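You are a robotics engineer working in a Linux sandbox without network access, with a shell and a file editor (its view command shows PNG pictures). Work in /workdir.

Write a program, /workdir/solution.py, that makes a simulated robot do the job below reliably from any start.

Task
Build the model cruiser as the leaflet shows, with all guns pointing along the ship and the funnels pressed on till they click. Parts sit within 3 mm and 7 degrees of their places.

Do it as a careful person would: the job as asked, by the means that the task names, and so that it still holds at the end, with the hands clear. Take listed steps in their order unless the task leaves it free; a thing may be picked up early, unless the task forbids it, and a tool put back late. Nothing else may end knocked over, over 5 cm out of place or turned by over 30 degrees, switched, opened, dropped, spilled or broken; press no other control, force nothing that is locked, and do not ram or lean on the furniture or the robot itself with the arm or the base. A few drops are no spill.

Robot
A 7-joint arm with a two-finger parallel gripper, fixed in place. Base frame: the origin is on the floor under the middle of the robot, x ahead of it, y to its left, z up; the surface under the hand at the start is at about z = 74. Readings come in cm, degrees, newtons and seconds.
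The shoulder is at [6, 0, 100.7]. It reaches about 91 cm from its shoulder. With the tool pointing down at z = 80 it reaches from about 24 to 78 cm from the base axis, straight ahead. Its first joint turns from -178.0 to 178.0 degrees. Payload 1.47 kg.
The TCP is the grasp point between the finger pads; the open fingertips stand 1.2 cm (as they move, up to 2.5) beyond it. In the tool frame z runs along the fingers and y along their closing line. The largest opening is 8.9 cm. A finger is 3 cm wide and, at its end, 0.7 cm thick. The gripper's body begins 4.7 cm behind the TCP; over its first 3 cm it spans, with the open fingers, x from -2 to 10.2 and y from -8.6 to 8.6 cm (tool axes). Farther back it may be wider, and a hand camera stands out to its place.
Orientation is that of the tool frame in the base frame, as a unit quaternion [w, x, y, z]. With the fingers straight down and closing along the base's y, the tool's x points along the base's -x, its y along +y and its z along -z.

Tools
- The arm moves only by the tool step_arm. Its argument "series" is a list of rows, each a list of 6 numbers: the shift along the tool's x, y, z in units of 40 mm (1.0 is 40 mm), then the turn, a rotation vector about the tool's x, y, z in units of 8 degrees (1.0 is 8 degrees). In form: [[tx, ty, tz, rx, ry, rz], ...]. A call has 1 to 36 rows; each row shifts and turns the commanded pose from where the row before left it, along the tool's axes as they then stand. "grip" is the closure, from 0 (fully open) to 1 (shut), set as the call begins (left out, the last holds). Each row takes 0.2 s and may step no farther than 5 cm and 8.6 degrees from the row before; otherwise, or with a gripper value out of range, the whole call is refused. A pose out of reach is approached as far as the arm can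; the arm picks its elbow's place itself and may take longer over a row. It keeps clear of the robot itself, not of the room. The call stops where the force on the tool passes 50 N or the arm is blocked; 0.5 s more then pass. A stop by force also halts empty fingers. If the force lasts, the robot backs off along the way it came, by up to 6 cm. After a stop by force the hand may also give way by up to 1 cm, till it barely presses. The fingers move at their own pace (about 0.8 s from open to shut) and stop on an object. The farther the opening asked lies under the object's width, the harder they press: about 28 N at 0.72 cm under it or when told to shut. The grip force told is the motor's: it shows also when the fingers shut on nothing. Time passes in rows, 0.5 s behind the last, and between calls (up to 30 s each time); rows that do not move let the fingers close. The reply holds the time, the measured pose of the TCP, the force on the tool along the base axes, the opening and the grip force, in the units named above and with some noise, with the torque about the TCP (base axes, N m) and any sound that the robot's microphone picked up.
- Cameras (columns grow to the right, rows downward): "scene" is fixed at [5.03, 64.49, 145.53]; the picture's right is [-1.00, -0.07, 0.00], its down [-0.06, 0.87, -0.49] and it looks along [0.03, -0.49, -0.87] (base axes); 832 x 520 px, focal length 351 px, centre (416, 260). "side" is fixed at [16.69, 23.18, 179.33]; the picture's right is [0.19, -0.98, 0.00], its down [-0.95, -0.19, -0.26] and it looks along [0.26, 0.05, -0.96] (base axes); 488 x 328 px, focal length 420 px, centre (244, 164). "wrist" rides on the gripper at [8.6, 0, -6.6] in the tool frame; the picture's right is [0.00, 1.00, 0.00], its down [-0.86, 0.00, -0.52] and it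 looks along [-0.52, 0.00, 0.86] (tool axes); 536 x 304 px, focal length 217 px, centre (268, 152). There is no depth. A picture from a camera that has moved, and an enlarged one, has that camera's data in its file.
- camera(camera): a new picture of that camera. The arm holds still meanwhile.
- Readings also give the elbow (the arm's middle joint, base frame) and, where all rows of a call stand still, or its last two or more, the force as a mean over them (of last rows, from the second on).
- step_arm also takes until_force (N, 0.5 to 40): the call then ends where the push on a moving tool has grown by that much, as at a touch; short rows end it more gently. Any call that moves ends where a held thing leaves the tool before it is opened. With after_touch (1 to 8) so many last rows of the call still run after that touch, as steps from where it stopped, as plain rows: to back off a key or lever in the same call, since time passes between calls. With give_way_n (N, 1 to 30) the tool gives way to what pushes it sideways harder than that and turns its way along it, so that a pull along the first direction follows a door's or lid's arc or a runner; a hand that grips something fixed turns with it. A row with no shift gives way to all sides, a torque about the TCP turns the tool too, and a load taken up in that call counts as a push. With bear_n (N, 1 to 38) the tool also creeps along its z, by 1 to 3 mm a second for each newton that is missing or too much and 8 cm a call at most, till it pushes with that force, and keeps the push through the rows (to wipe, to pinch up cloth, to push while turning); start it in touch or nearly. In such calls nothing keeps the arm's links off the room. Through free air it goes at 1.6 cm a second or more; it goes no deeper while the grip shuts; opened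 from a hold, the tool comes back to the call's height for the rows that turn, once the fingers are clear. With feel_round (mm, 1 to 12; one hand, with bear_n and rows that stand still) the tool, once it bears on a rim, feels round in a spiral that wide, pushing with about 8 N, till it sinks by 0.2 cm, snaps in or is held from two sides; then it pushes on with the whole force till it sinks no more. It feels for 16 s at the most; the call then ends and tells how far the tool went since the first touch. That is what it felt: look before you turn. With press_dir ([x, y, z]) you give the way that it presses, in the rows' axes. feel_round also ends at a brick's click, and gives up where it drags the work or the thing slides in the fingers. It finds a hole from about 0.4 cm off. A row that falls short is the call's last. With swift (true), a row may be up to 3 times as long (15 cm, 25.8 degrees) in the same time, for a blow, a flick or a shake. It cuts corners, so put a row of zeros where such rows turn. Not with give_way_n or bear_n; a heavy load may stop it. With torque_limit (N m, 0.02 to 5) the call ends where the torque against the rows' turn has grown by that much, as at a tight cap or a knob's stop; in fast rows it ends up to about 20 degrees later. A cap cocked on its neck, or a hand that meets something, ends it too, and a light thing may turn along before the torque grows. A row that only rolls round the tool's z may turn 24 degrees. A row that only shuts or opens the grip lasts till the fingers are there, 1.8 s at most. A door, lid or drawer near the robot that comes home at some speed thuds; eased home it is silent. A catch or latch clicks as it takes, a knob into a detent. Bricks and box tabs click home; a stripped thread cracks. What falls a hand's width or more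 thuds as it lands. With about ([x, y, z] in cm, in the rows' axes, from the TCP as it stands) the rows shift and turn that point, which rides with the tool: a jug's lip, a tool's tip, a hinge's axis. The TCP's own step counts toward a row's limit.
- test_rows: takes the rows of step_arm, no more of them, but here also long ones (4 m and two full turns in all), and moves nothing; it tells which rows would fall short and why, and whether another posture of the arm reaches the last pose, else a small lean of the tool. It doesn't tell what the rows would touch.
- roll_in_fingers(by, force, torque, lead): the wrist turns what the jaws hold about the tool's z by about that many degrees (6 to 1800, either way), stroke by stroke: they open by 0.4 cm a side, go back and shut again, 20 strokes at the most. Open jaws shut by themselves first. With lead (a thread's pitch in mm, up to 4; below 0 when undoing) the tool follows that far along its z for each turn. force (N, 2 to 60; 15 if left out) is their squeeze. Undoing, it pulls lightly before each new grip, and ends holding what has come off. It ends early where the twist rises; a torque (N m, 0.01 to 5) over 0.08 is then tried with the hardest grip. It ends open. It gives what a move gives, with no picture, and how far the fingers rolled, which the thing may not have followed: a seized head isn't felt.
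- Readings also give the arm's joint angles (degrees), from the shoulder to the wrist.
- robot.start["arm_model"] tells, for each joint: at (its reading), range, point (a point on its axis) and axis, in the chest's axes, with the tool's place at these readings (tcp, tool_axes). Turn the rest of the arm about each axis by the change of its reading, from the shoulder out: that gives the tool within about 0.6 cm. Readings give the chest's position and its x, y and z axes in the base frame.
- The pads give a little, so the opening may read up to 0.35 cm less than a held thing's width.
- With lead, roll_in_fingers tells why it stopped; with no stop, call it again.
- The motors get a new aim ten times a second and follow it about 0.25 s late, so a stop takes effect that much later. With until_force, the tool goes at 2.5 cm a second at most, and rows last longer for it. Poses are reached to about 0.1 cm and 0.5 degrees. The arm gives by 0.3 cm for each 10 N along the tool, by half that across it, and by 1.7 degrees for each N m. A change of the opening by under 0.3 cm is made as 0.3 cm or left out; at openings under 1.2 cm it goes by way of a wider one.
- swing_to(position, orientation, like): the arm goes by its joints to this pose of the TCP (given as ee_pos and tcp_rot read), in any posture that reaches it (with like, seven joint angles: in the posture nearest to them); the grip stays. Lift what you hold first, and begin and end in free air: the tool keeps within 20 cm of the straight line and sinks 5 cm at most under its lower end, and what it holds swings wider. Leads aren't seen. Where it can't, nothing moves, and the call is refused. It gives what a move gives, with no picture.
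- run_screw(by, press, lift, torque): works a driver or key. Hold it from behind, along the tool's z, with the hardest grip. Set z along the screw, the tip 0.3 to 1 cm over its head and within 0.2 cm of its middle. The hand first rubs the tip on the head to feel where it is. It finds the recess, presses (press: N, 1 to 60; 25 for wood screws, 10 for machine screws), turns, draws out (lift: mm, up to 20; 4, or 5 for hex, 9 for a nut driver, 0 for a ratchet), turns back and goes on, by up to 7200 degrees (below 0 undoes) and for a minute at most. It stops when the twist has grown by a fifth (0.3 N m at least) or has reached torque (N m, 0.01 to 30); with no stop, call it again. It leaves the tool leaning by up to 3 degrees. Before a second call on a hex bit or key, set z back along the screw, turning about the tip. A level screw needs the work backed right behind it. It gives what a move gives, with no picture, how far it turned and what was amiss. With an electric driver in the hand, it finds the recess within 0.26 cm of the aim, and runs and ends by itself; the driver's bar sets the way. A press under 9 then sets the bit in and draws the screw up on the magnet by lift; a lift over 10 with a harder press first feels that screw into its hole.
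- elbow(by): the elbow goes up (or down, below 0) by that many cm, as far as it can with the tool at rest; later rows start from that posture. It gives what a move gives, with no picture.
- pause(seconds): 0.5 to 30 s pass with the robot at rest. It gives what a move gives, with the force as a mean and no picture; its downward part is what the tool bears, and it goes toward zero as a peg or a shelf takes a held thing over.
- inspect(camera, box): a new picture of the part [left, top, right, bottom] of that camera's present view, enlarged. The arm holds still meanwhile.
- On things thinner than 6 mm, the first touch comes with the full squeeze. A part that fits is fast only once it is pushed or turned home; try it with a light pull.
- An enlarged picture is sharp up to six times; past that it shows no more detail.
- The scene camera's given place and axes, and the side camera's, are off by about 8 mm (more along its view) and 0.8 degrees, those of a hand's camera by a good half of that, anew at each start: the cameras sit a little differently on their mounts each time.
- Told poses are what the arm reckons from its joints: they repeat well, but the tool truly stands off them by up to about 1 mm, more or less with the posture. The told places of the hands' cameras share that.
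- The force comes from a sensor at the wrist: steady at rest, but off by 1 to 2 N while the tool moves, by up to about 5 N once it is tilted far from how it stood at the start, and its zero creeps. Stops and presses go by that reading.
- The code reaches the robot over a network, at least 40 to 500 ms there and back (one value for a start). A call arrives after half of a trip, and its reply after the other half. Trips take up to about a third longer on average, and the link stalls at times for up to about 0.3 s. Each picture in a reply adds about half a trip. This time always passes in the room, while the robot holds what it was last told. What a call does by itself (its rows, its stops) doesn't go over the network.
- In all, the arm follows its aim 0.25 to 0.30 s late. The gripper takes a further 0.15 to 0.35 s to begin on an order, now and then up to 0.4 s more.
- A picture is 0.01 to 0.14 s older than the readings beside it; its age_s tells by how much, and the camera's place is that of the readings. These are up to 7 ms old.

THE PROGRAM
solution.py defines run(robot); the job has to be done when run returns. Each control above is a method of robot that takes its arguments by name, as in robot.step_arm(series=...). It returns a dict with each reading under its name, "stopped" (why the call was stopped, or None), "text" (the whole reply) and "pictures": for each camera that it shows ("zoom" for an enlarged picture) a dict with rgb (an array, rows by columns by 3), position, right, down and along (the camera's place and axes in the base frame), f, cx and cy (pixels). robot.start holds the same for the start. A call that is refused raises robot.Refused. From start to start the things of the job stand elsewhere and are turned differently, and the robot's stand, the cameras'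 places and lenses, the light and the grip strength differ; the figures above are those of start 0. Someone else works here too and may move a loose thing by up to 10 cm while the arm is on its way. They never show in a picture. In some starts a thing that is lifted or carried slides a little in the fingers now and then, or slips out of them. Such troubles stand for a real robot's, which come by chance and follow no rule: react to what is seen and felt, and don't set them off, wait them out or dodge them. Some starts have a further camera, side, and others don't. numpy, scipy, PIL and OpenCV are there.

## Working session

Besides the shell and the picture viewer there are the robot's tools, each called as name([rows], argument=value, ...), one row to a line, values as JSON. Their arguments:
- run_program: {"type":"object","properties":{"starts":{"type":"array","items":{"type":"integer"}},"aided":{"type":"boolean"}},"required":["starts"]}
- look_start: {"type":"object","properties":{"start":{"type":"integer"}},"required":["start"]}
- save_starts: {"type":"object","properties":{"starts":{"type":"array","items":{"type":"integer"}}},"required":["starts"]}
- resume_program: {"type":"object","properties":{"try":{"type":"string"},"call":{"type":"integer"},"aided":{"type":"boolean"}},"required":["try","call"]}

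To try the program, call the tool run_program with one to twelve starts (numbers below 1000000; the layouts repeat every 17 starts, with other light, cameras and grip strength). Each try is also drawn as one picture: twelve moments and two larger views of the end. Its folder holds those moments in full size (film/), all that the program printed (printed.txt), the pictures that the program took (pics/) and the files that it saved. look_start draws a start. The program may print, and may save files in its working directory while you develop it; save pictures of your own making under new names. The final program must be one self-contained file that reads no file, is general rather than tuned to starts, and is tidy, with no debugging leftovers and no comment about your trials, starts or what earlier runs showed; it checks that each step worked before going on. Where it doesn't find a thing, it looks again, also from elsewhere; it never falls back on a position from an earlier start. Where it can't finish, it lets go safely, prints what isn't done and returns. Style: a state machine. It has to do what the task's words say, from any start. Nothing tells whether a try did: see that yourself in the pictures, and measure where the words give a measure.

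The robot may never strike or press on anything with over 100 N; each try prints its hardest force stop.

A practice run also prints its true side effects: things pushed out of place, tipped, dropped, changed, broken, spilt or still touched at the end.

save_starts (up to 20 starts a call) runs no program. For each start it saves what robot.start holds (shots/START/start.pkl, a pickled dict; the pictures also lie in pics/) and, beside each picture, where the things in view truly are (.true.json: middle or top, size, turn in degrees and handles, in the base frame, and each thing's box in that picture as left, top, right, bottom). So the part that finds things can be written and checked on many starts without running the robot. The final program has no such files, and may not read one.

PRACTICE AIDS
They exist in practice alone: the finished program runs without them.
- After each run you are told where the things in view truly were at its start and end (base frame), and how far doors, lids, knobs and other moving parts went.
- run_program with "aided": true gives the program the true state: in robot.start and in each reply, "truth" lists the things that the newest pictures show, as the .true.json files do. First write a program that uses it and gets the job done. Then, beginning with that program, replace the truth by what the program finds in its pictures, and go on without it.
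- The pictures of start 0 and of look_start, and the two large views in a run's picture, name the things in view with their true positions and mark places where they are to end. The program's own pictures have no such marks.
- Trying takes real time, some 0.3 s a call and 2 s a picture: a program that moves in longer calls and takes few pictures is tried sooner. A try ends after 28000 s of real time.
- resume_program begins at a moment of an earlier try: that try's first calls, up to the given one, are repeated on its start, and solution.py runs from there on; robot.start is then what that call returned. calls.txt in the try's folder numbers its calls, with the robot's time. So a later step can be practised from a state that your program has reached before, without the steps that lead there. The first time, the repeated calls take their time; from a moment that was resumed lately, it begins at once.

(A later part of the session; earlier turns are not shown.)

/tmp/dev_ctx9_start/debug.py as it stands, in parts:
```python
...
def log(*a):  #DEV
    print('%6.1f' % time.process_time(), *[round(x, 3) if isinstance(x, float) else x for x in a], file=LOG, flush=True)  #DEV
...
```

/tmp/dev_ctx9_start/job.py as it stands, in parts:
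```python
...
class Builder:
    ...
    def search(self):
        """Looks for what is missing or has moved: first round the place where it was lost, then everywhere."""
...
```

View /workdir/v/m.png

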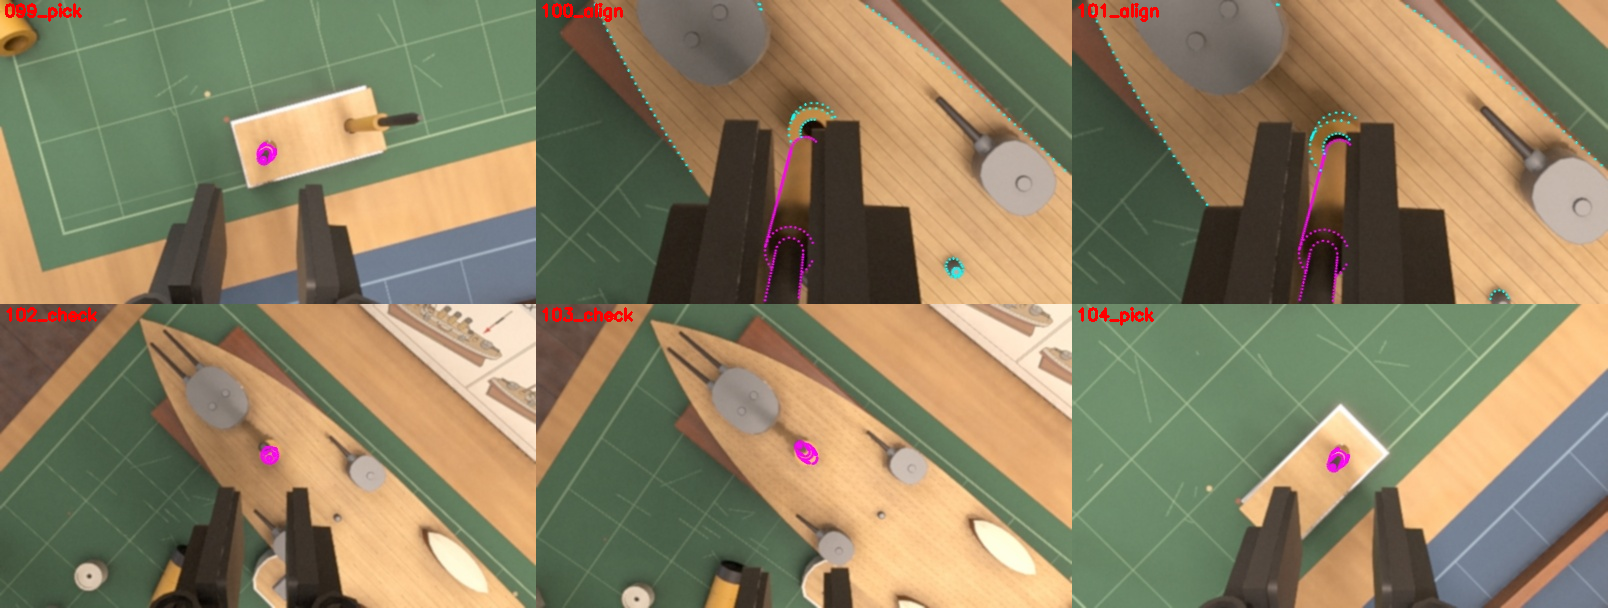

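```bash
cd /workdir && cat dev/vis.py
```

```text
# ---------------------------------------------------------------- seeing

class View:
    """A picture with its camera's pose as told and as corrected; for the hand's camera also the hand's state."""

    def __init__(self, picture, tool=None, opening=None, mount=np.eye(4)):
        u, _, v = np.linalg.svd(np.c_[picture['right'], picture['down'], picture['along']])
        self.told = pose(picture['position'], u @ v) if tool is None else tool @ CAMERA
        self.tool, self.opening = tool, opening
        self.raw = np.asarray(picture['rgb'])  #DEV
        self.f = float(picture['f'])
        self.centre = np.array([picture['cx'], picture['cy']], float) - 0.5
        self.image = cv2.GaussianBlur(np.asarray(picture['rgb'], np.float32), (0, 0), 0.7)
        self.size = np.array(self.image.shape[1::-1])
        self.remount(mount)

    def remount(self, mount):
        self.camera = self.told @ mount
        self.fingers = [] if self.opening is None else [(hand(self.opening, False), inv(CAMERA @ mount))]

    def pixels(self, points):
        """Where points of the camera's frame show."""
        return self.centre + self.f * points[..., :2] / np.maximum(points[..., 2:], 0.5)

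    def holds(self, pixels, margin=2.0):
        return ((pixels >= margin) & (pixels <= self.size - 1 - margin)).all(-1)

    def shows(self, points, margin=2.0):
        points = apply(inv(self.camera), points)
        return self.holds(self.pixels(points), margin) & (points[..., 2] > 2)

    def colours(self, pixels):
        pixels = np.asarray(pixels, np.float32)
        grid = pixels.reshape(len(pixels), -1, 2)
        found = cv2.remap(self.image, grid, None, cv2.INTER_LINEAR, borderMode=cv2.BORDER_REPLICATE)
        return found.reshape(pixels.shape[:-1] + (3,))

    def edges_across(self, pixels, normals, reach, keep=3):
        """The offsets and the strengths (0 to 1) of the clearest edges along each normal."""
        steps = np.arange(-reach - 2, reach + 3)
        sideways = normals[:, ::-1] * (1, -1)
        grid = (pixels[:, None, None] + steps[:, None, None] * normals[:, None, None]
                + np.array([-2.0, 0.0, 2.0])[:, None] * sideways[:, None, None])
        profile = self.colours(grid).mean(2)
        slope = np.linalg.norm(profile[:, 2:] - profile[:, :-2], axis=2)
        left, middle, right = slope[:, :-2], slope[:, 1:-1], slope[:, 2:]
        contrast = middle / (5.0 + 0.07 * profile[:, 2:-2].mean(2))
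        contrast[(middle < left) | (middle <= right)] = 0
        places = steps[2:-2] + (0.5 * (left - right) / np.minimum(left - 2 * middle + right, -1e-6)).clip(-1, 1)
        best = np.argsort(-contrast, axis=1)[:, :keep]
        contrast = np.take_along_axis(contrast, best, 1)
        return np.take_along_axis(places, best, 1), contrast ** 3 / (1 + contrast ** 3)

    def sighting(self, shape, place, others=()):
        back = inv(self.camera)
        return Sighting(self, shape, back @ place, self.fingers + [(t.shape, back @ t.place) for t in others])

    def unhidden(self, things):
        """A mask of the pixels that neither the hand nor these things take up."""
        mask = np.ones(self.image.shape[:2], np.uint8)
        for shape, place in self.fingers + [(t.shape, inv(self.camera) @ t.place) for t in things]:
            for corners in (apply(place, solid.corners) for solid in shape.solids):
                if corners[:, 2].min() > 0.5:
                    cv2.fillConvexPoly(mask, cv2.convexHull(self.pixels(corners).round().astype(np.int32)), 0)
        return mask

    def paints(self, thing, others=()):
        """(paint, colour, area in pixels, how far it faces upward) for each patch of a thing that is in sight."""
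        shape, sighting = thing.shape, self.sighting(thing.shape, thing.place, others)
        points, faces = (np.concatenate([patch[k] for patch in shape.patches]) for k in (1, 2))
        which = np.repeat(np.arange(len(shape.patches)), [len(patch.points) for patch in shape.patches])
        eye, seen = inv(sighting.place)[:3, 3], apply(sighting.place, points)
        areas = (faces * unit(eye - points)).sum(1)
        keep = areas > 0.25 * np.linalg.norm(faces, axis=1)
        keep[keep] = ~shape.hides(eye, points[keep]) & sighting.unblocked(seen[keep])
        colours, areas = self.colours(self.pixels(seen)) + 4, areas * (self.f / seen[:, 2]) ** 2
        found = [(patch.paint, keep & (which == k)) for k, patch in enumerate(shape.patches)]
        return [(paint, np.median(colours[own], axis=0), areas[own].sum(), np.median(unit(faces[own]) @ thing.place[2, :3]))
                for paint, own in found if areas[own].sum() > 8]


class Sighting:
    """A shape in a view, with its pose in the camera's frame.

    blockers are the shapes, with such poses, that may hide it; swell is by how much blur makes it look fatter.
    """

    def __init__(self, view, shape, place, blockers=(), swell=0.0):
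        self.view, self.shape, self.place, self.blockers, self.swell = view, shape, place, blockers, swell

    def points(self, index):
        return apply(self.place, self.shape.points[index] + self.swell * self.shape.outward[index])

    def unblocked(self, points):
        """Which points of the camera's frame are in the picture, with no blocker before them."""
        keep = self.view.holds(self.view.pixels(points), 3) & (points[:, 2] > 2)
        for shape, place in self.blockers:
            back = inv(place)
            if keep.any():
                keep[keep] = ~shape.hides(back[:3, 3], apply(back, points[keep]))
        return keep

    def pixels(self, index):
        return self.view.pixels(self.points(index))

    def samples(self):
        """The edge points in sight: indices, pixels, normals, lengths (px) and pixels per cm."""
        index = self.shape.visible(inv(self.place)[:3, 3])
        index = index[self.unblocked(apply(self.place, self.shape.points[index]))]
        points = self.points(index)
        pixels = self.view.pixels(points)
        run = (self.view.pixels(points + 0.01 * self.shape.tangents[index] @ self.place[:3, :3].T) - pixels) / 0.01
        lengths = np.linalg.norm(run, axis=1) * self.shape.lengths[index]
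        return index, pixels, unit(run)[:, ::-1] * (1, -1), lengths, self.view.f / points[:, 2]


class Fit:
    """Values that bring the edges of shapes onto those in the pictures.

    model(values) gives the sightings; spread is how far each value is expected to lie from 0;
    reaches are the distances (cm) within which edges are looked for, round by round.
    Of the length (cm) of the edges that are in sight, the share match is found in the pictures.
    """

    def __init__(self, model, spread, reaches):
        self.spread, self.values = np.asarray(spread, float), np.zeros(len(spread))
        self.match = self.length = 0.0
        for reach in reaches:
            self.improve(model, reach)

    def improve(self, model, reach):
        sightings = model(self.values)
        moved = [model(self.values + 1e-3 * e) for e in np.eye(len(self.values))]
        rows = []
        for k, sighting in enumerate(sightings):
            index, pixels, normals, lengths, scale = sighting.samples()
            if len(index):
                slopes = np.stack([((m[k].pixels(index) - pixels) * normals).sum(1) / 1e-3 for m in moved], 1)
                span = int(np.clip(reach * np.median(scale), 3, 60))
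                offsets, strengths = sighting.view.edges_across(pixels, normals, span, 3 if span < 12 else 5)
                pad = ((0, 0), (0, 5 - offsets.shape[1]))
                rows.append((slopes, np.pad(offsets, pad), np.pad(strengths, pad), lengths, scale,
                             np.full(len(index), span)))
        if not rows:
            self.match = self.length = 0.0
            return
        slopes, offsets, strengths, lengths, scale, span = map(np.concatenate, zip(*rows))
        noise = np.hypot(0.6, 0.012 * scale)
        step = np.zeros(len(self.values))
        for share in (0.6, 0.6, 0.5, 0.4, 0.3, 0.3, 0.2, 0.2):
            width = np.maximum(share * span, noise)
            left = offsets - (slopes @ step)[:, None]
            odds = strengths * np.exp(-0.5 * (left / width[:, None]) ** 2)
            odds /= odds.sum(1, keepdims=True) + 0.25
            weight = lengths / (15.0 * noise * width)
            normal = (slopes * (weight * odds.sum(1))[:, None]).T @ slopes + np.diag(self.spread ** -2)
            pull = slopes.T @ (weight * (odds * offsets).sum(1)) - self.values / self.spread ** 2
            step = np.linalg.solve(normal, pull)
        self.values = self.values + step
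        left = offsets - (slopes @ step)[:, None]
        found = (strengths * np.exp(-0.5 * (left / (1.6 * noise[:, None])) ** 2)).max(1)
        self.length = float((lengths / scale).sum())
        self.match = float((found * lengths / scale).sum() / self.length)


def surest_fit(model, spread, reaches):
    """The better of two fits: one that looks far for its edges, and one that trusts where it starts."""
    far, near = Fit(model, spread, reaches), Fit(model, spread, reaches[len(reaches) // 2:] + reaches[-1:])
    return far if far.match > near.match else near


class Finder:
    """Looks for shapes in a view by the directions of their edges, on level planes over a region."""

    LAYER = 0.4

    def __init__(self, view, frame, low, high, scale, known=()):
        self.view, self.frame, self.low, self.scale = view, frame, np.array(low, float), scale
        self.size = [fft.next_fast_len(int(n)) for n in (np.array(high) - low)[::-1] * scale]
        self.grid = self.low + np.moveaxis(np.indices(self.size)[::-1], 0, -1) / scale
        self.mask = cv2.erode(view.unhidden(known), np.ones((5, 5), np.uint8), borderValue=0)
        self.fields = {}

    def field(self, layer):
        """The spectrum of the edges' doubled angles on one plane."""
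        if layer not in self.fields:
            plane = np.dstack([self.grid, np.full(self.size, layer * self.LAYER)])
            points = apply(inv(self.view.camera) @ self.frame, plane)
            pixels = self.view.pixels(points).astype(np.float32)
            usable = (cv2.remap(self.mask, pixels, None, cv2.INTER_NEAREST) > 0) & (points[..., 2] > 2)
            depth = np.median(points[usable][:, 2]) if usable.any() else 1e3
            picture = cv2.GaussianBlur(self.view.image, (0, 0), max(0.3, 0.4 * self.view.f / depth / self.scale))
            level = np.sqrt(cv2.remap(picture, pixels, None, cv2.INTER_LINEAR, borderMode=cv2.BORDER_REPLICATE))
            down, across = np.gradient(level, axis=(0, 1))
            real, imaginary, energy = (cv2.GaussianBlur(a.sum(2), (0, 0), 0.7) for a in
                                       (across ** 2 - down ** 2, 2 * across * down, across ** 2 + down ** 2))
            field = (real + 1j * imaginary) / (energy + 0.25) * usable
            self.fields[layer] = fft.fft2(field.astype(np.complex64))
        return self.fields[layer]

    def best(self, shape, rest, yaws, count, within=np.inf):
        """The best (score, pose) for a shape that has the pose rest, turned by one of the yaws."""
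        index = shape.visible(apply(inv(rest), (0, 0, 1e4)))
        points, run = apply(rest, shape.points[index]), shape.tangents[index] @ rest[:3, :3].T
        weights = -(run[:, 0] + 1j * run[:, 1]) ** 2 * shape.lengths[index]
        weights /= np.abs(weights).sum()
        layers = np.round(points[:, 2] / self.LAYER).astype(int)
        used = [k for k in set(layers) if np.abs(weights[layers == k]).sum() > 0.06]
        layers = np.array(used)[np.abs(layers[:, None] - used).argmin(1)]
        top, top_yaw = np.zeros(self.size, np.float32), np.zeros(self.size)
        for yaw in yaws:
            spin = np.exp(1j * yaw * DEG)
            spots = (points[:, 0] + 1j * points[:, 1]) * spin * self.scale
            cells = np.round([spots.imag, spots.real]).astype(int) % np.array(self.size)[:, None]
            spectrum = 0
            for layer in used:
                template = np.zeros(self.size, np.complex64)
                np.add.at(template, tuple(cells[:, layers == layer]), weights[layers == layer] * spin ** 2)
                spectrum = spectrum + self.field(layer) * fft.fft2(template).conj()
            score = fft.ifft2(spectrum).real
            top_yaw[score > top] = yaw
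            top = np.maximum(top, score)
        top[np.linalg.norm(self.grid, axis=2) > within] = 0
        peaks = np.argwhere((top == ndimage.maximum_filter(top, int(1.5 * self.scale) | 1)) & (top > 0.08))
        peaks = sorted(map(tuple, peaks), key=lambda cell: -top[cell])[:count]
        return [(float(top[cell]), self.frame @ flat(*self.grid[cell], 0, top_yaw[cell]) @ rest) for cell in peaks]
```

```bash
cd /workdir && grep -h "PLAN mast\|HELD mast\|CHECK [a-z]* mast\|PLAN lookout\|HELD lookout\|CHECK [a-z]* lookout" runs/025_start1/log.txt runs/021_start1/log.txt | grep -v STATE | cut -c1-150; cat > /tmp/stats.py <<'E'
import re,glob,sys,collections,numpy as np
S=collections.defaultdict(list)
for f in sorted(sum([glob.glob(f'/workdir/runs/{p}*/log.txt') for p in sys.argv[1:]],[])):
    run=f.split('/')[-2]; kind=None
    for l in open(f):
        l=l[7:]
        m=re.match(r'PLAN (.*?) cost',l)
        if m: kind=m[1]
        m=re.match(r'SEEN ([\d.]+) ([\d.]+)',l)
        if m: S['seen score',kind].append((float(m[1]),run)); S['seen match',kind].append((float(m[2]),run))
        m=re.match(r'HELD (.*?) ([\d.]+) \[',l)
        if m: S['held',m[1]].append((float(m[2]),run))
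        m=re.match(r'CHECK (.*?) (True|False) ([\d.]+) .*\[ *([\d.]+) +([\d.]+) *\]',l)
        if m:
            k=re.sub('(fore|aft|middle|port|starboard) ?|, *','',m[1]).strip(); S['check',k].append((float(m[3]),run)); S['-dist',k].append((-float(m[4]),run)); S['-turn',k].append((-float(m[5]),run))
        m=re.match(r'SHIP ([\d.]+)',l)
        if m: S['ship',''].append((float(m[1]),run))
for k in sorted(S):
    v=sorted(S[k]); print('%-11s %-13s n=%4d med %.2f  worst'%(*k,len(v),v[len(v)//2][0]),' '.join('%.2f(%s)'%(a,r.split('start')[1]) for a,r in v[:7]))
E
python3 /tmp/stats.py 027 030 032
```

```text
  43.9 PLAN mast cost 2.9 w 0.7/2.4 lean 22 23 str 51.0 63.2 tw 88 -8 tilt 0.0 pad [-2.7  0.   8.2] at [59.81 31.24 80.61] True
  44.4 HELD mast 0.707 [ 0.    0.    0.04 -0.04  0.12  0.03 -0.  ]
  45.7 HELD mast 0.725 [-0.    0.    0.04 -0.01  0.23  0.08 -0.01]
  47.8 CHECK fore mast True 0.841 [-0.01 -0.03  0.01  0.08 -0.07 -0.13 -0.  ] [0.03 0.11]
  47.9 PLAN mast cost 1.0 w 0.7/2.4 lean 14 15 str 56.6 60.3 tw -72 25 tilt 0.0 pad [-1.8  0.   8.5] at [63.19 34.63 80.61] True
  51.8 HELD mast 0.675 [ 0.04 -0.01  0.04  0.06 -0.01  0.08 -0.01]
  53.2 HELD mast 0.72 [ 0.04 -0.    0.05  0.02 -0.    0.02 -0.01]
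  55.3 CHECK aft mast True 0.79 [-0.02  0.03  0.    0.15 -0.18 -0.07 -0.01] [0.03 0.23]
  55.6 PLAN lookout tub cost 3.4 w 2.1/3.8 lean 30 30 str 50.3 61.4 tw 109 15 tilt 0.0 pad [-1.4 -0.   2.9] at [18.29 59.4  74.64] True
  55.8 HELD lookout tub 0.826 [-0.   -0.02  0.   -0.28  0.2  -0.55 -0.  ]
  57.0 HELD lookout tub 0.84 [-0.   -0.01  0.   -0.24  0.3  -0.36 -0.  ]
  58.1 HELD lookout tub 0.844 [ 0.   -0.02  0.   -0.23  0.25 -0.51 -0.  ]
  60.4 CHECK fore lookout tub True 0.976 [ 0.01 -0.03  0.05 -0.68  0.78  0.26  0.01] [0.06 1.04]
  60.5 PLAN lookout tub cost 1.5 w 2.1/3.8 lean 15 15 str 54.8 61.2 tw -74 6 tilt 0.0 pad [-1.2 -0.   2.9] at [22.16 63.25 74.63] True
  60.8 HELD lookout tub 0.835 [ 0.   -0.   -0.01 -0.09 -0.02  0.41  0.  ]
  61.9 HELD lookout tub 0.831 [ 0.   -0.   -0.01 -0.12 -0.01  0.25  0.  ]
  64.1 CHECK aft lookout tub True 0.925 [ 0.03  0.03  0.04 -0.27  0.13 -1.88  0.01] [0.05 0.31]
  68.2 CHECK fore lookout tub True 0.848 [ 0.05 -0.02  0.02  0.08 -1.44  0.11  0.  ] [0.06 1.45]
  75.5 CHECK aft mast True 0.952 [ 0.01  0.   -0.   -0.04 -0.04 -0.04 -0.  ] [0.01 0.05]
  76.3 CHECK aft lookout tub True 0.868 [0.04 0.05 0.08 0.78 0.17 0.33 0.  ] [0.1 0.8]
  42.2 PLAN mast cost 2.7 w 0.7/2.4 lean 22 23 str 55.9 63.2 tw -111 -8 tilt 0.0 pad [-2.7 -0.   8.2] at [59.85 31.23 80.56] True
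  46.6 CHECK fore mast True 0.867 [ 0.02 -0.03  0.    0.12  0.   -0.16 -0.  ] [0.04 0.12]
  46.8 PLAN mast cost 1.0 w 0.7/2.4 lean 14 15 str 56.6 60.3 tw -72 25 tilt 0.0 pad [-1.8  0.   8.5] at [63.24 34.61 80.56] True
  51.6 CHECK aft mast True 0.809 [-0.01  0.02  0.    0.08 -0.2  -0.13 -0.  ] [0.02 0.21]
  51.9 PLAN lookout tub cost 3.4 w 2.1/3.8 lean 30 30 str 50.3 61.4 tw 109 15 tilt 0.0 pad [-1.4 -0.   2.9] at [18.33 59.45 74.68] True
  59.4 CHECK fore lookout tub True 0.981 [-0.06 -0.02  0.06 -1.04  0.97 -0.13  0.01] [0.09 1.42]
  59.6 PLAN lookout tub cost 1.5 w 2.1/3.8 lean 15 15 str 54.9 61.2 tw -74 6 tilt 0.0 pad [-1.2  0.   2.9] at [22.19 63.3  74.68] True
  63.8 CHECK aft lookout tub True 0.928 [-0.03 -0.    0.04 -0.07  0.02 -1.36  0.  ] [0.05 0.08]
-dist       bridge        n=  28 med -0.05  worst -0.14(64) -0.12(59) -0.11(60) -0.10(75) -0.09(73) -0.08(46) -0.08(61)
-dist       deckhouse     n=  28 med -0.06  worst -0.13(74) -0.11(73) -0.10(64) -0.09(68) -0.09(75) -0.08(46) -0.08(60)
-dist       funnel        n=  84 med -0.03  worst -0.21(72) -0.16(72) -0.15(64) -0.14(59) -0.07(48) -0.07(74) -0.07(74)
-dist       lifeboat      n=  92 med -0.03  worst -0.05(50) -0.05(59) -0.05(68) -0.05(71) -0.05(74) -0.04(59) -0.04(60)
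-dist       lookout tub   n=  62 med -0.07  worst -0.12(72) -0.11(45) -0.11(50) -0.11(72) -0.11(74) -0.10(46) -0.10(50)
-dist       mast          n=  68 med -0.03  worst -0.26(69) -0.20(59) -0.20(59) -0.15(69) -0.14(69) -0.10(64) -0.08(45)
-dist       small turret  n= 186 med -0.04  worst -0.13(50) -0.13(64) -0.12(64) -0.12(64) -0.11(68) -0.10(45) -0.09(46)
-dist       twin turret   n=  92 med -0.05  worst -0.15(50) -0.13(69) -0.12(72) -0.11(59) -0.10(60) -0.10(70) -0.09(46)
-dist       wheelhouse    n=  28 med -0.03  worst -0.12(61) -0.12(64) -0.12(74) -0.09(71) -0.08(60) -0.08(72) -0.07(48)
-turn       bridge        n=  28 med -0.56  worst -1.90(64) -1.75(60) -1.41(46) -1.38(59) -1.25(74) -1.24(61) -1.04(75)
-turn       deckhouse     n=  28 med -0.88  worst -1.53(64) -1.43(72) -1.37(59) -1.23(61) -1.22(45) -1.15(60) -1.09(72)
-turn       funnel        n=  84 med -0.28  worst -1.56(72) -0.89(59) -0.83(72) -0.73(59) -0.72(64) -0.69(48) -0.63(68)
-turn       lifeboat      n=  92 med -0.51  worst -2.89(61) -2.19(64) -1.22(69) -1.18(74) -1.13(64) -1.11(50) -1.11(50)
-turn       lookout tub   n=  62 med -0.24  worst -0.99(61) -0.90(73) -0.70(69) -0.60(72) -0.58(74) -0.52(75) -0.46(74)
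-turn       mast          n=  68 med -0.38  worst -4.23(69) -2.86(69) -2.47(59) -2.46(69) -1.89(59) -1.51(69) -0.81(73)
-turn       small turret  n= 186 med -0.56  worst -13.01(64) -12.69(64) -2.10(69) -2.05(64) -1.88(64) -1.81(74) -1.69(73)
-turn       twin turret   n=  92 med -0.50  worst -2.07(69) -1.52(69) -1.05(45) -1.05(69) -0.94(73) -0.92(50) -0.89(60)
-turn       wheelhouse    n=  28 med -0.65  worst -1.81(72) -1.56(64) -1.21(72) -1.12(48) -1.04(64) -0.83(60) -0.82(73)
check       bridge        n=  28 med 0.91  worst 0.86(74) 0.87(74) 0.88(59) 0.88(72) 0.88(64) 0.89(68) 0.89(72)
check       deckhouse     n=  28 med 0.88  worst 0.78(72) 0.83(59) 0.84(64) 0.84(75) 0.85(45) 0.85(60) 0.85(70)
check       funnel        n=  84 med 0.81  worst 0.60(72) 0.61(64) 0.65(59) 0.65(45) 0.67(72) 0.67(68) 0.68(48)
check       lifeboat      n=  92 med 0.94  worst 0.84(50) 0.85(50) 0.87(64) 0.88(64) 0.89(70) 0.89(74) 0.90(50)
check       lookout tub   n=  62 med 0.89  worst 0.76(50) 0.79(72) 0.79(73) 0.81(73) 0.81(72) 0.81(71) 0.83(45)
check       mast          n=  68 med 0.85  worst 0.48(69) 0.49(69) 0.50(69) 0.59(69) 0.72(59) 0.73(59) 0.76(74)
check       small turret  n= 186 med 0.82  worst 0.72(72) 0.73(50) 0.73(48) 0.74(50) 0.74(59) 0.74(69) 0.74(64)
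check       twin turret   n=  92 med 0.83  worst 0.70(48) 0.72(64) 0.73(50) 0.74(69) 0.74(50) 0.75(50) 0.75(69)
check       wheelhouse    n=  28 med 0.92  worst 0.84(64) 0.87(61) 0.88(59) 0.88(74) 0.89(61) 0.89(72) 0.90(73)
held        bridge        n=  29 med 0.83  worst 0.77(64) 0.78(75) 0.78(64) 0.79(75) 0.80(72) 0.81(61) 0.81(48)
held        deckhouse     n=  42 med 0.85  worst 0.12(69) 0.13(69) 0.25(69) 0.35(69) 0.79(72) 0.81(72) 0.82(68)
held        funnel        n=  91 med 0.84  worst 0.73(45) 0.76(61) 0.77(45) 0.78(64) 0.78(59) 0.78(64) 0.78(59)
held        lifeboat      n=  65 med 0.79  worst 0.68(72) 0.68(64) 0.69(72) 0.69(73) 0.70(59) 0.70(64) 0.70(59)
held        lookout tub   n=  66 med 0.76  worst 0.62(46) 0.64(61) 0.66(50) 0.66(68) 0.67(46) 0.67(48) 0.68(50)
held        mast          n=  79 med 0.76  worst 0.55(69) 0.56(69) 0.57(69) 0.59(69) 0.59(69) 0.60(69) 0.60(69)
held        small turret  n= 131 med 0.74  worst 0.61(50) 0.63(50) 0.66(69) 0.68(48) 0.68(61) 0.68(50) 0.69(64)
held        twin turret   n=  68 med 0.78  worst 0.60(72) 0.62(72) 0.67(59) 0.67(59) 0.67(50) 0.68(48) 0.68(50)
held        wheelhouse    n=  28 med 0.82  worst 0.75(72) 0.75(72) 0.77(75) 0.78(48) 0.78(60) 0.79(60) 0.79(64)
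seen match  bridge        n=  16 med 0.94  worst 0.12(68) 0.92(72) 0.92(73) 0.92(48) 0.93(68) 0.93(75) 0.94(64)
seen match  deckhouse     n=  45 med 0.81  worst 0.08(69) 0.12(69) 0.72(50) 0.75(59) 0.76(72) 0.77(46) 0.77(68)
seen match  funnel        n=  51 med 0.82  worst 0.07(73) 0.12(60) 0.70(68) 0.71(48) 0.75(68) 0.76(72) 0.77(75)
seen match  lifeboat      n=  33 med 0.89  worst 0.83(68) 0.84(64) 0.85(50) 0.85(69) 0.86(72) 0.87(59) 0.87(60)
seen match  lookout tub   n=  33 med 0.93  worst 0.90(68) 0.90(72) 0.91(48) 0.91(45) 0.91(46) 0.91(59) 0.91(61)
seen match  mast          n=  36 med 0.89  worst 0.74(69) 0.77(59) 0.79(69) 0.80(69) 0.84(50) 0.85(72) 0.86(69)
seen match  small turret  n=  70 med 0.81  worst 0.08(59) 0.11(50) 0.16(72) 0.69(68) 0.72(61) 0.72(74) 0.73(59)
seen match  twin turret   n=  36 med 0.83  worst 0.71(50) 0.72(48) 0.76(50) 0.76(46) 0.77(61) 0.78(72) 0.78(69)
seen match  wheelhouse    n=  14 med 0.93  worst 0.85(48) 0.89(64) 0.90(60) 0.91(72) 0.92(75) 0.93(61) 0.93(73)
seen score  bridge        n=  16 med 0.88  worst 0.05(68) 0.74(72) 0.74(73) 0.75(71) 0.76(68) 0.82(60) 0.86(61)
seen score  deckhouse     n=  45 med 0.76  worst 0.03(69) 0.05(69) 0.63(71) 0.65(73) 0.66(72) 0.66(50) 0.69(59)
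seen score  funnel        n=  51 med 0.76  worst 0.04(73) 0.08(60) 0.58(71) 0.64(73) 0.65(48) 0.67(64) 0.68(72)
seen score  lifeboat      n=  33 med 0.79  worst 0.51(50) 0.65(46) 0.70(50) 0.71(45) 0.71(61) 0.72(45) 0.72(50)
seen score  lookout tub   n=  33 med 0.83  worst 0.44(50) 0.45(48) 0.67(73) 0.69(61) 0.69(71) 0.72(64) 0.77(72)
seen score  mast          n=  36 med 0.76  worst 0.50(69) 0.51(69) 0.55(69) 0.67(46) 0.71(59) 0.72(72) 0.72(61)
seen score  small turret  n=  70 med 0.77  worst 0.03(59) 0.04(50) 0.07(72) 0.63(68) 0.67(59) 0.68(73) 0.69(73)
seen score  twin turret   n=  36 med 0.78  worst 0.55(50) 0.67(48) 0.68(73) 0.73(61) 0.73(72) 0.75(50) 0.75(46)
seen score  wheelhouse    n=  14 med 0.84  worst 0.61(73) 0.75(64) 0.76(45) 0.80(60) 0.82(72) 0.83(70) 0.84(48)
ship                      n=1249 med 0.82  worst 0.67(73) 0.68(69) 0.68(50) 0.69(72) 0.69(64) 0.69(50) 0.70(72)
```

```bash
cd /workdir && cat dev/survey.py
```

```text
# ---------------------------------------------------------------- finding things

WORK_AREA = np.array([(-42.0, -38.0), (46.0, 20.0)])  # about the hull, in its axes
TOPS = {HULL: 0.0, DECKHOUSE: 2.19, HOLDER: 2.5}  # the heights of the tops that a falling part may land on
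CLEARLY = 0.42  # the least score of a fit that counts as the thing being there

ON_TABLE = play(0.3, 0.06, 0.3, 5.0)
IN_HOLDER = play(0.2, 0.05, 2.0, 0.1)
ANYHOW = play(0.4, 0.3, 8.0, 8.0)
LEVEL = play(1.0, 0.01, 0.01, 2.0)
FINE = (0.5, 0.3, 0.18, 0.1, 0.06)  # the reaches of a fit in a near view


def is_there(fit):
    return max(fit.score, 0.75 * fit.match) > CLEARLY


def evidence(fit):
    """How much speaks for a fit: of two that agree with the pictures, the one that explains more of them."""
    return (fit.score - 0.3) * math.sqrt(fit.length)


def on_table(hull):
    return flat(*hull.place[:2, 3], TABLE, heading(hull.place[:, 0]))


def find_hull(view):
    """(score, pose) of what looks most like the hull, anywhere before the robot."""
    finder = Finder(view, np.eye(4), (-30, -105), (120, 105), 2.0)
    return max(finder.best(HULL.shape, pose((0, 0, TABLE + DECK)), range(0, 360, 3), 1), default=(0.0, None),
               key=lambda found: found[0])


def calibrate(hull, views):
    """The hull's pose and the camera's true seat on the hand, from views of the hull from all round; or None."""
    def misfit(values, scatter):
        place, mount = hull.place @ flat(*values[:4]), nudge(values[4:])
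        errors = [(Sighting(view, hull.shape, inv(view.told @ mount) @ place).pixels(index) - pixels).ravel()
                  / math.sqrt(len(index)) for view, index, pixels in singly]
        return np.concatenate(errors + [scatter * values / (1, 1, 0.1, 1, 0.4, 0.4, 0.5, 0.4, 0.4, 0.4)])

    singly = []
    for view in views:
        finder = Finder(view, on_table(hull), (-32, -10), (32, 10), 4.0)
        hits = finder.best(HULL.shape, pose((0, 0, DECK)), (-1.5, 0, 1.5), 1, 3.0)
        fit = Bench().fit(Thing(HULL, hits[0][1] if hits else hull.place), [view], play(0.5, 0.7, 0.7, 1), FINE)
        if fit.match > 0.6:
            singly.append((view, *view.sighting(hull.shape, fit.place).samples()[:2]))
    solution = optimize.least_squares(misfit, np.zeros(10), args=[0.25])
    solution = optimize.least_squares(misfit, solution.x, args=[math.sqrt(2 * solution.cost / max(len(singly), 1))])
    log('calibrate', len(singly), solution.cost, solution.x)  #DEV
    if len(singly) < len(views) - 2 or solution.cost > 5 * len(singly):
        return None
    return hull.place @ flat(*solution.x[:4]), nudge(solution.x[4:])


def straight_rim(mask, places):
    """The ends of the longest straight piece among the first marked cells of a mask's columns."""
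    mask = ndimage.binary_opening(mask, np.ones((2, 4)))
    columns = np.flatnonzero(mask.sum(0) > 3)
    points = places[mask.argmax(0)[columns], columns]
    best = points[:0]
    for a, b in itertools.combinations(points[::3], 2):
        if np.linalg.norm(b - a) > 6:
            close = points[np.abs((points - a) @ (unit(b - a)[::-1] * (1, -1))) < 0.5]
            best = close if len(close) > len(best) else best
    if len(best) < 20:
        return None
    middle = best.mean(0)
    along = np.linalg.svd(best - middle)[2][0]
    return middle + np.outer((best[[0, -1]] - middle) @ along, along)


def find_surroundings(view, hull):
    """Obstacles for the leaflet behind the hull and the other kit beside it, and the green mat's free places."""
    def colour_on_hull(points):
        return np.median(view.colours(view.pixels(apply(inv(view.camera) @ hull.place, points))), axis=0) + 1

    frame, obstacles = on_table(hull), []
    places = np.stack(np.meshgrid(np.arange(-50, 70, 0.5), np.arange(-42, 40, 0.5), 0.0), -1)[:, :, 0]
    pixels = view.pixels(apply(inv(view.camera) @ frame, places))
    shown = cv2.remap(view.unhidden([hull]), pixels.astype(np.float32), None, cv2.INTER_NEAREST) > 0
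    red, green, blue = np.moveaxis(view.colours(pixels) + 1, -1, 0)
    x, y, places = places[..., 0], places[..., 1], places[..., :2]
    white = colour_on_hull(np.concatenate([np.c_[circle(1.0) + (at, 0), np.full(24, 0.4)] for at in (-17.6, 17.6)]))
    wood = colour_on_hull(np.c_[circle(2.5) * (2, 1), np.zeros(24)])

    paper = (blue / red > (white[2] / white[0] + wood[2] / wood[0]) / 2) & (green > 0.55 * wood[1]) & (red > 0.8 * green)
    ends = straight_rim(shown & paper & (y > 7) & (np.abs(x) < 40), places)
    if ends is not None:
        half = np.linalg.norm(ends[1] - ends[0]) / 2 + 1.5
        layers = [(rectangle(half, 12 - front / 2) + (0, 12 + front / 2), z) for front, z in ((-0.6, 0), (15, 26.5))]
        obstacles.append(obstacle(frame @ flat(*ends.mean(0), 0, heading(ends[1] - ends[0])), Solid(layers, seen=False)))

    before = shown & (np.abs(x) < 22) & (np.abs(y + 15) < 8)
    blueness = blue / green / np.median((blue / green)[before])
    other_mat = shown & (blueness > 1.45) & (red < green) & (x > 20)
    ends = straight_rim(other_mat.T, places.transpose(1, 0, 2))
    if ends is not None:
        edge = frame @ flat(*ends[1], 0, heading(ends[1] - ends[0]) - 90)
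        obstacles.append(obstacle(edge, box((4, -38, 0), (12, 0, 2.8)), box((11, -42, 0), (35, 4, 14)),
                                  box((7, 4, 0), (35, 30, 28))))
    mat = ndimage.binary_closing(shown & (green > 1.1 * red) & (blueness < 1.25), iterations=6)
    return obstacles, apply(frame, np.c_[places.reshape(-1, 2), 0 * x.ravel()][
        (ndimage.binary_erosion(mat, iterations=6) & (x % 2 == 0) & (y % 2 == 0)).ravel()])


@functools.lru_cache(None)
def rests(kind):
    """The poses in which a thing can lie on a level top with its middle over the origin; first as it is supplied."""
    lying = [turn((-math.sin(side * DEG), math.cos(side * DEG), 0), 90) for side in kind.sides]
    standing = [np.eye(3), turn((1, 0, 0), 180)]
    turns = {HOLDER: standing[:1], MAST: lying, FUNNEL: lying + standing}.get(kind, standing + lying)
    return [as_it_lies(Thing(kind, pose(rotation=rotation))) for rotation in turns]


def as_it_lies(thing):
    """A thing's pose, shifted to stand over the origin."""
    return shifted(thing.place, -np.r_[thing.middle[:2], lowest(thing.shape, thing.place)])


def as_supplied(thing):
    """Whether a thing is on the table the way up in which it came: a funnel lying, all else standing."""
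    return abs(thing.place[2, 2] - (thing.kind is not FUNNEL)) < 0.02 and lowest(thing.shape, thing.place) < TABLE + 0.7


def is_perched(thing):
    """Whether a loose part has come to lie on another thing."""
    return lowest(thing.shape, thing.place) > TABLE + 1.3


def turns_for(kind, rest):
    """Yaws that are close enough for no edge of the thing to slip between them."""
    radius = np.linalg.norm(apply(rest, kind.shape.corners)[:, :2], axis=1).max()
    span = 360 / kind.folds if abs(rest[2, 2]) > 0.99 else 360
    return np.linspace(0, span, int(math.ceil(span * radius / 28)), endpoint=False)


def finders_for(bench, views, tumbled):
    """A finder for each view and each level top that it shows: the table, and for tumbled things also the kit's."""
    tops, finders = [(on_table(bench.hull), WORK_AREA, None)], []
    tops += [(t.place @ pose(TOPS[t.kind] * UP), (t.shape.low[:2], t.shape.high[:2]), t)
             for t in bench.things if tumbled and t.kind in TOPS and t.place[2, 2] > 0.99]
    for (frame, area, owner), view in itertools.product(tops, views):
        grid = np.stack(np.meshgrid(*np.linspace(*area, 90).T, 0.0), -1).reshape(-1, 3)
        shown = grid[view.shows(apply(frame, grid)), :2]
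        higher = [t for t in bench.without(owner).things if apply(t.place, t.shape.corners)[:, 2].max() > frame[2, 3]
                  and not (owner and t.kind is HULL and owner.middle[2] > TABLE + DECK)]
        if len(shown) > 30:
            finders.append(Finder(view, frame, shown.min(0) - 3, shown.max(0) + 3, 8.0 if tumbled else 6.0, higher))
    return finders


def likely_places(bench, finders, kind, poses, count):
    """The likeliest poses of a kind of thing, each with the place of the camera that saw it so."""
    hits, chosen, known = [], [], bench.of_kind(kind)
    for finder, rest in itertools.product(finders, poses):
        for score, place in finder.best(kind.shape, rest, turns_for(kind, rest), min(count + 3, 7)):
            thing = Thing(kind, place)
            hits.append((score * (0.3 + bench.likeness(thing, [finder.view])), thing, finder.view.camera[:3, 3]))
    for _, thing, eye in sorted(hits, key=lambda hit: -hit[0]):
        new = (np.abs(thing.middle - t.middle).max() > 0.7 or angle(thing.place[2, :3], t.place[2, :3]) > 20
               for t, _ in chosen)
        if len(chosen) < count and all(new) and not any(np.linalg.norm(t.middle - thing.middle) < 1.0 for t in known):
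            chosen.append((thing, eye))
    return chosen


def propped(bench, thing, eye):
    """Poses in which a thing would look much the same from the eye, but lean or lie on what is near it."""
    ray, poses = (eye - thing.middle) / (eye - thing.middle)[2], []
    level = np.linalg.svd((apply(thing.place, thing.shape.corners) - thing.middle) * (1, 1, 0), full_matrices=False)[2]
    for tilt in [0 * UP] + [axis * degrees for axis in level[:2] for degrees in (-40, -20, 20, 40)]:
        place = moved(thing.place, thing.middle, np.r_[0, 0, 0, tilt])
        sunk = lowest(thing.shape, thing.place) - lowest(thing.shape, place)
        raised = (shifted(place, up * ray) for up in np.arange(sunk, 3.0, 0.3))
        poses += itertools.islice((T for T in raised if bench.bedding(Thing(thing.kind, T)) > -0.15), 1)
    return poses


def best_fit(bench, kind, starts, views, spread, reaches=(0.4, 0.25, 0.15)):
    """The fit with the most evidence from these starts and their half turns; a sunk or floating one scores less."""
    fits = []
    for start, half_turn in itertools.product(starts, (0, 180)):
        thing = Thing(kind, moved(start, Thing(kind, start).middle, (0, 0, 0, 0, 0, half_turn)))
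        fit = bench.fit(thing, [view for view in views if view.shows(thing.middle, -40)], spread, reaches, Fit)
        gap = bench.bedding(fit.thing)
        fit.score *= math.exp(-0.5 * ((gap - np.clip(gap, -0.25, 0.7)) / 0.4) ** 2)
        fits.append(fit)
    return max(fits, key=evidence)


def which_way_up(bench, thing, views):
    """The best fit of a thing in the place where it was found, as it seemed to lie or tipped over."""
    tips = [(0, 0, 0, degrees, 0, 0) for degrees in (0, 90, 180, 270)] + [(0, 0, 0, 0, 90, 0), (0, 0, 0, 0, 270, 0)]
    starts = [thing.place @ moved(np.eye(4), thing.shape.middle, tip) for tip in tips]
    return best_fit(bench, thing.kind, starts, views, ANYHOW, FINE[:4])


def candidates(bench, views, finders, kind, count, tumbled):
    """Fits for the likeliest places of a kind of thing."""
    hits, fits = likely_places(bench, finders, kind, rests(kind)[:None if tumbled else int(kind is not MAST)], count), []
    for thing, _ in hits:
        starts = [thing.place @ flat(0, 0, 0, swing) for swing in ((0, -18, 18) if kind is SMALL_TURRET else (0,))]
        fits.append(best_fit(bench, kind, starts, views, ANYHOW if tumbled else ON_TABLE))
    if tumbled and all(fit.score < 0.72 for fit in fits):
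        fits += [best_fit(bench, kind, [thing.place] + propped(bench, thing, eye), views, ANYHOW, (1.0, 0.6, 0.35, 0.2, 0.15))
                 for thing, eye in hits[:6]]
    return fits


def find_things(bench, views, wanted, tumbled=False):
    """Adds to the bench as many of the wanted kinds as show clearly; tumbled ones may lie anyhow and on anything."""
    def accept(fits):
        for fit in sorted(fits, key=evidence, reverse=True):
            log('  cand', fit.thing.kind.name, fit.score, fit.match, evidence(fit), fit.thing.middle, fit.place[2, :3])  #DEV
            if fit.score > CLEARLY and fit.match > 0.58 * tumbled and fit.thing.kind in wanted \
                    and not bench.overlaps(fit.thing):
                wanted.remove(fit.thing.kind)
                bench.things.append(fit.thing)
                log('   found')  #DEV

    wanted = list(wanted)
    for group in [KINDS[:1], KINDS[1:2]] + [KINDS[2:]] * (1 if tumbled else 2):
        kinds = [kind for kind in group if kind in wanted]
        finders = finders_for(bench, views, tumbled) if kinds else []
        accept([fit for kind in kinds
                for fit in candidates(bench, views, finders, kind, wanted.count(kind) + (9 if tumbled else 3), tumbled)])
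        for holder, hole in itertools.product(bench.of_kind(HOLDER), MAST_HOLES) if HOLDER in group and MAST in wanted else ():
            accept([bench.fit(Thing(MAST, holder.place @ hole), views, IN_HOLDER, (0.8, 0.4, 0.2))])
```

```bash
cd /workdir && python3 - <<'E'
import re,glob,numpy as np
out=[]
for f in sorted(glob.glob('runs/02[5-9]*/log.txt')+glob.glob('runs/03*/log.txt')):
    st=None;plan=''
    for l in open(f):
        l=l[7:]
        if l.startswith('STATE'): st=l.split()[1]
        if l.startswith('PLAN'): plan=l[:75]
        m=re.search(r' F \[(.*?)\]',l)
        if m and st in('ALIGN','APPROACH','CARRY'):
            F=np.array(m[1].split(),float); out.append((np.linalg.norm(F),f.split('/')[1],st,plan,F))
out.sort(key=lambda o:-o[0]); seen=set()
for o in out:
    if (o[1],o[2]) not in seen and len(seen)<28: seen.add((o[1],o[2])); print('%.1f'%o[0],*o[1:])
E
```

```text
14.8 028_start42 APPROACH PLAN mast cost 0.1 w 0.7/2.4 lean 1 0 str 36.3 46.9 tw 121 -117 tilt 0.0 pa [-0.2 -1.1 14.8]
11.5 028_start43 APPROACH PLAN mast cost 1.6 w 0.7/2.4 lean 0 0 str 52.6 55.9 tw 55 100 tilt 0.0 pad  [-0.8 -0.3 11.5]
10.1 032_start69 ALIGN PLAN mast cost 2.8 w 0.7/2.4 lean 29 30 str 54.5 61.4 tw -92 -34 tilt 0.0 p [ 9.1 -2.   4. ]
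8.8 028_start44 ALIGN PLAN deckhouse cost 4.1 w 5.9/7.6 lean 0 0 str 42.6 60.1 tw 110 6 tilt 0.0  [-1.1 -3.3  8.1]
3.5 028_start42 ALIGN PLAN funnel cost 6.7 w 2.4/4.1 lean 26 60 str 36.1 47.2 tw 58 140 tilt 0.0  [-3.1 -0.5  1.6]
3.4 028_start42 CARRY PLAN funnel cost 6.7 w 2.4/4.1 lean 26 60 str 36.1 47.2 tw 58 140 tilt 0.0  [-2.8 -0.6  1.8]
3.1 032_start68 CARRY PLAN funnel cost 5.9 w 2.4/4.1 lean 38 52 str 49.8 57.1 tw -36 -124 tilt 0. [-1.9  1.5  2. ]
3.0 032_start71 APPROACH PLAN funnel cost 5.9 w 2.4/4.1 lean 37 52 str 51.6 56.2 tw -22 -118 tilt 0. [ 2.2 -2.  -0.3]
2.8 025_start1 ALIGN PLAN funnel cost 9.4 w 2.4/4.1 lean 40 53 str 39.4 60.4 tw 108 74 tilt 0.0  [-0.8 -2.7  0. ]
2.8 032_start68 APPROACH PLAN funnel cost 6.5 w 2.4/4.1 lean 30 60 str 59.9 58.8 tw -5 -127 tilt 0.0 [-1.8  1.3  1.7]
2.7 032_start68 ALIGN PLAN funnel cost 6.5 w 2.4/4.1 lean 30 60 str 59.9 58.8 tw -5 -127 tilt 0.0 [-1.9  1.5  1.3]
2.7 025_start1 APPROACH PLAN mast cost 2.9 w 0.7/2.4 lean 22 23 str 51.0 63.2 tw 88 -8 tilt 0.0 pad [-0.9 -2.5  0.3]
2.6 025_start1 CARRY PLAN funnel cost 5.9 w 2.4/4.1 lean 37 53 str 57.6 60.7 tw 20 -108 tilt 0.0 [-0.8 -2.5  0.2]
2.6 025_start32 ALIGN PLAN funnel cost 7.1 w 2.4/4.1 lean 37 53 str 54.1 52.1 tw -162 54 tilt 0.0 [ 0.2 -1.4 -2.2]
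2.4 031_start63 CARRY PLAN small turret cost 19.0 w 4.3/6.0 lean 60 30 str 56.0 52.2 tw 154 -18 t [-0.9  2.1  0.8]
2.3 030_start60 CARRY PLAN funnel cost 6.5 w 2.4/4.1 lean 30 60 str 52.4 57.5 tw -10 -128 tilt 0. [ 1.1 -2.   0.5]
2.3 028_start44 CARRY PLAN twin turret cost 1.2 w 3.0/4.7 lean 7 8 str 47.4 62.5 tw -110 105 tilt [-0.8 -2.1  0.6]
2.3 025_start32 CARRY PLAN funnel cost 7.1 w 2.4/4.1 lean 37 53 str 54.1 52.1 tw -162 54 tilt 0.0 [ 0.5 -1.5 -1.7]
2.3 031_start63 APPROACH PLAN small turret cost 19.0 w 4.3/6.0 lean 60 30 str 56.0 52.2 tw 154 -18 t [-0.6  2.1  0.7]
2.3 030_start60 ALIGN PLAN funnel cost 6.5 w 2.4/4.1 lean 30 60 str 52.4 57.5 tw -10 -128 tilt 0. [ 1.1 -1.9  0.6]
2.2 030_start60 APPROACH PLAN funnel cost 5.9 w 2.4/4.1 lean 37 52 str 48.2 56.0 tw 26 -124 tilt 0.0 [ 1.5 -1.6  0.5]
2.2 028_start44 APPROACH PLAN twin turret cost 3.3 w 3.0/4.7 lean 0 2 str 59.1 62.3 tw 6 110 tilt 2. [-0.9 -1.9  0.8]
2.1 025_start32 APPROACH PLAN mast cost 0.1 w 0.7/2.4 lean 0 0 str 51.9 55.9 tw -64 103 tilt 0.0 pad [ 0.7 -1.1 -1.7]
2.1 032_start69 CARRY PLAN mast cost 2.8 w 0.7/2.4 lean 29 30 str 54.5 61.4 tw -92 -34 tilt 0.0 p [ 1.9 -0.9  0.2]
2.0 031_start65 ALIGN PLAN lookout tub cost 6.3 w 2.1/3.8 lean 40 53 str 47.8 56.7 tw 48 -114 til [ 1.3 -0.5 -1.5]
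2.0 031_start63 ALIGN PLAN small turret cost 27.5 w 4.3/5.2 lean 11 8 str 36.7 39.3 tw -40 -92 ti [-0.9  1.4  1.1]
2.0 025_start30 APPROACH PLAN bridge cost 4.7 w 5.2/6.9 lean 30 30 str 64.2 54.9 tw 66 -105 tilt 0.0 [-0.5 -0.1  1.9]
1.9 025_start30 CARRY PLAN mast cost 0.1 w 0.7/2.4 lean 0 0 str 48.8 58.9 tw -79 19 tilt 0.0 pad  [-0.6  0.4  1.8]
```

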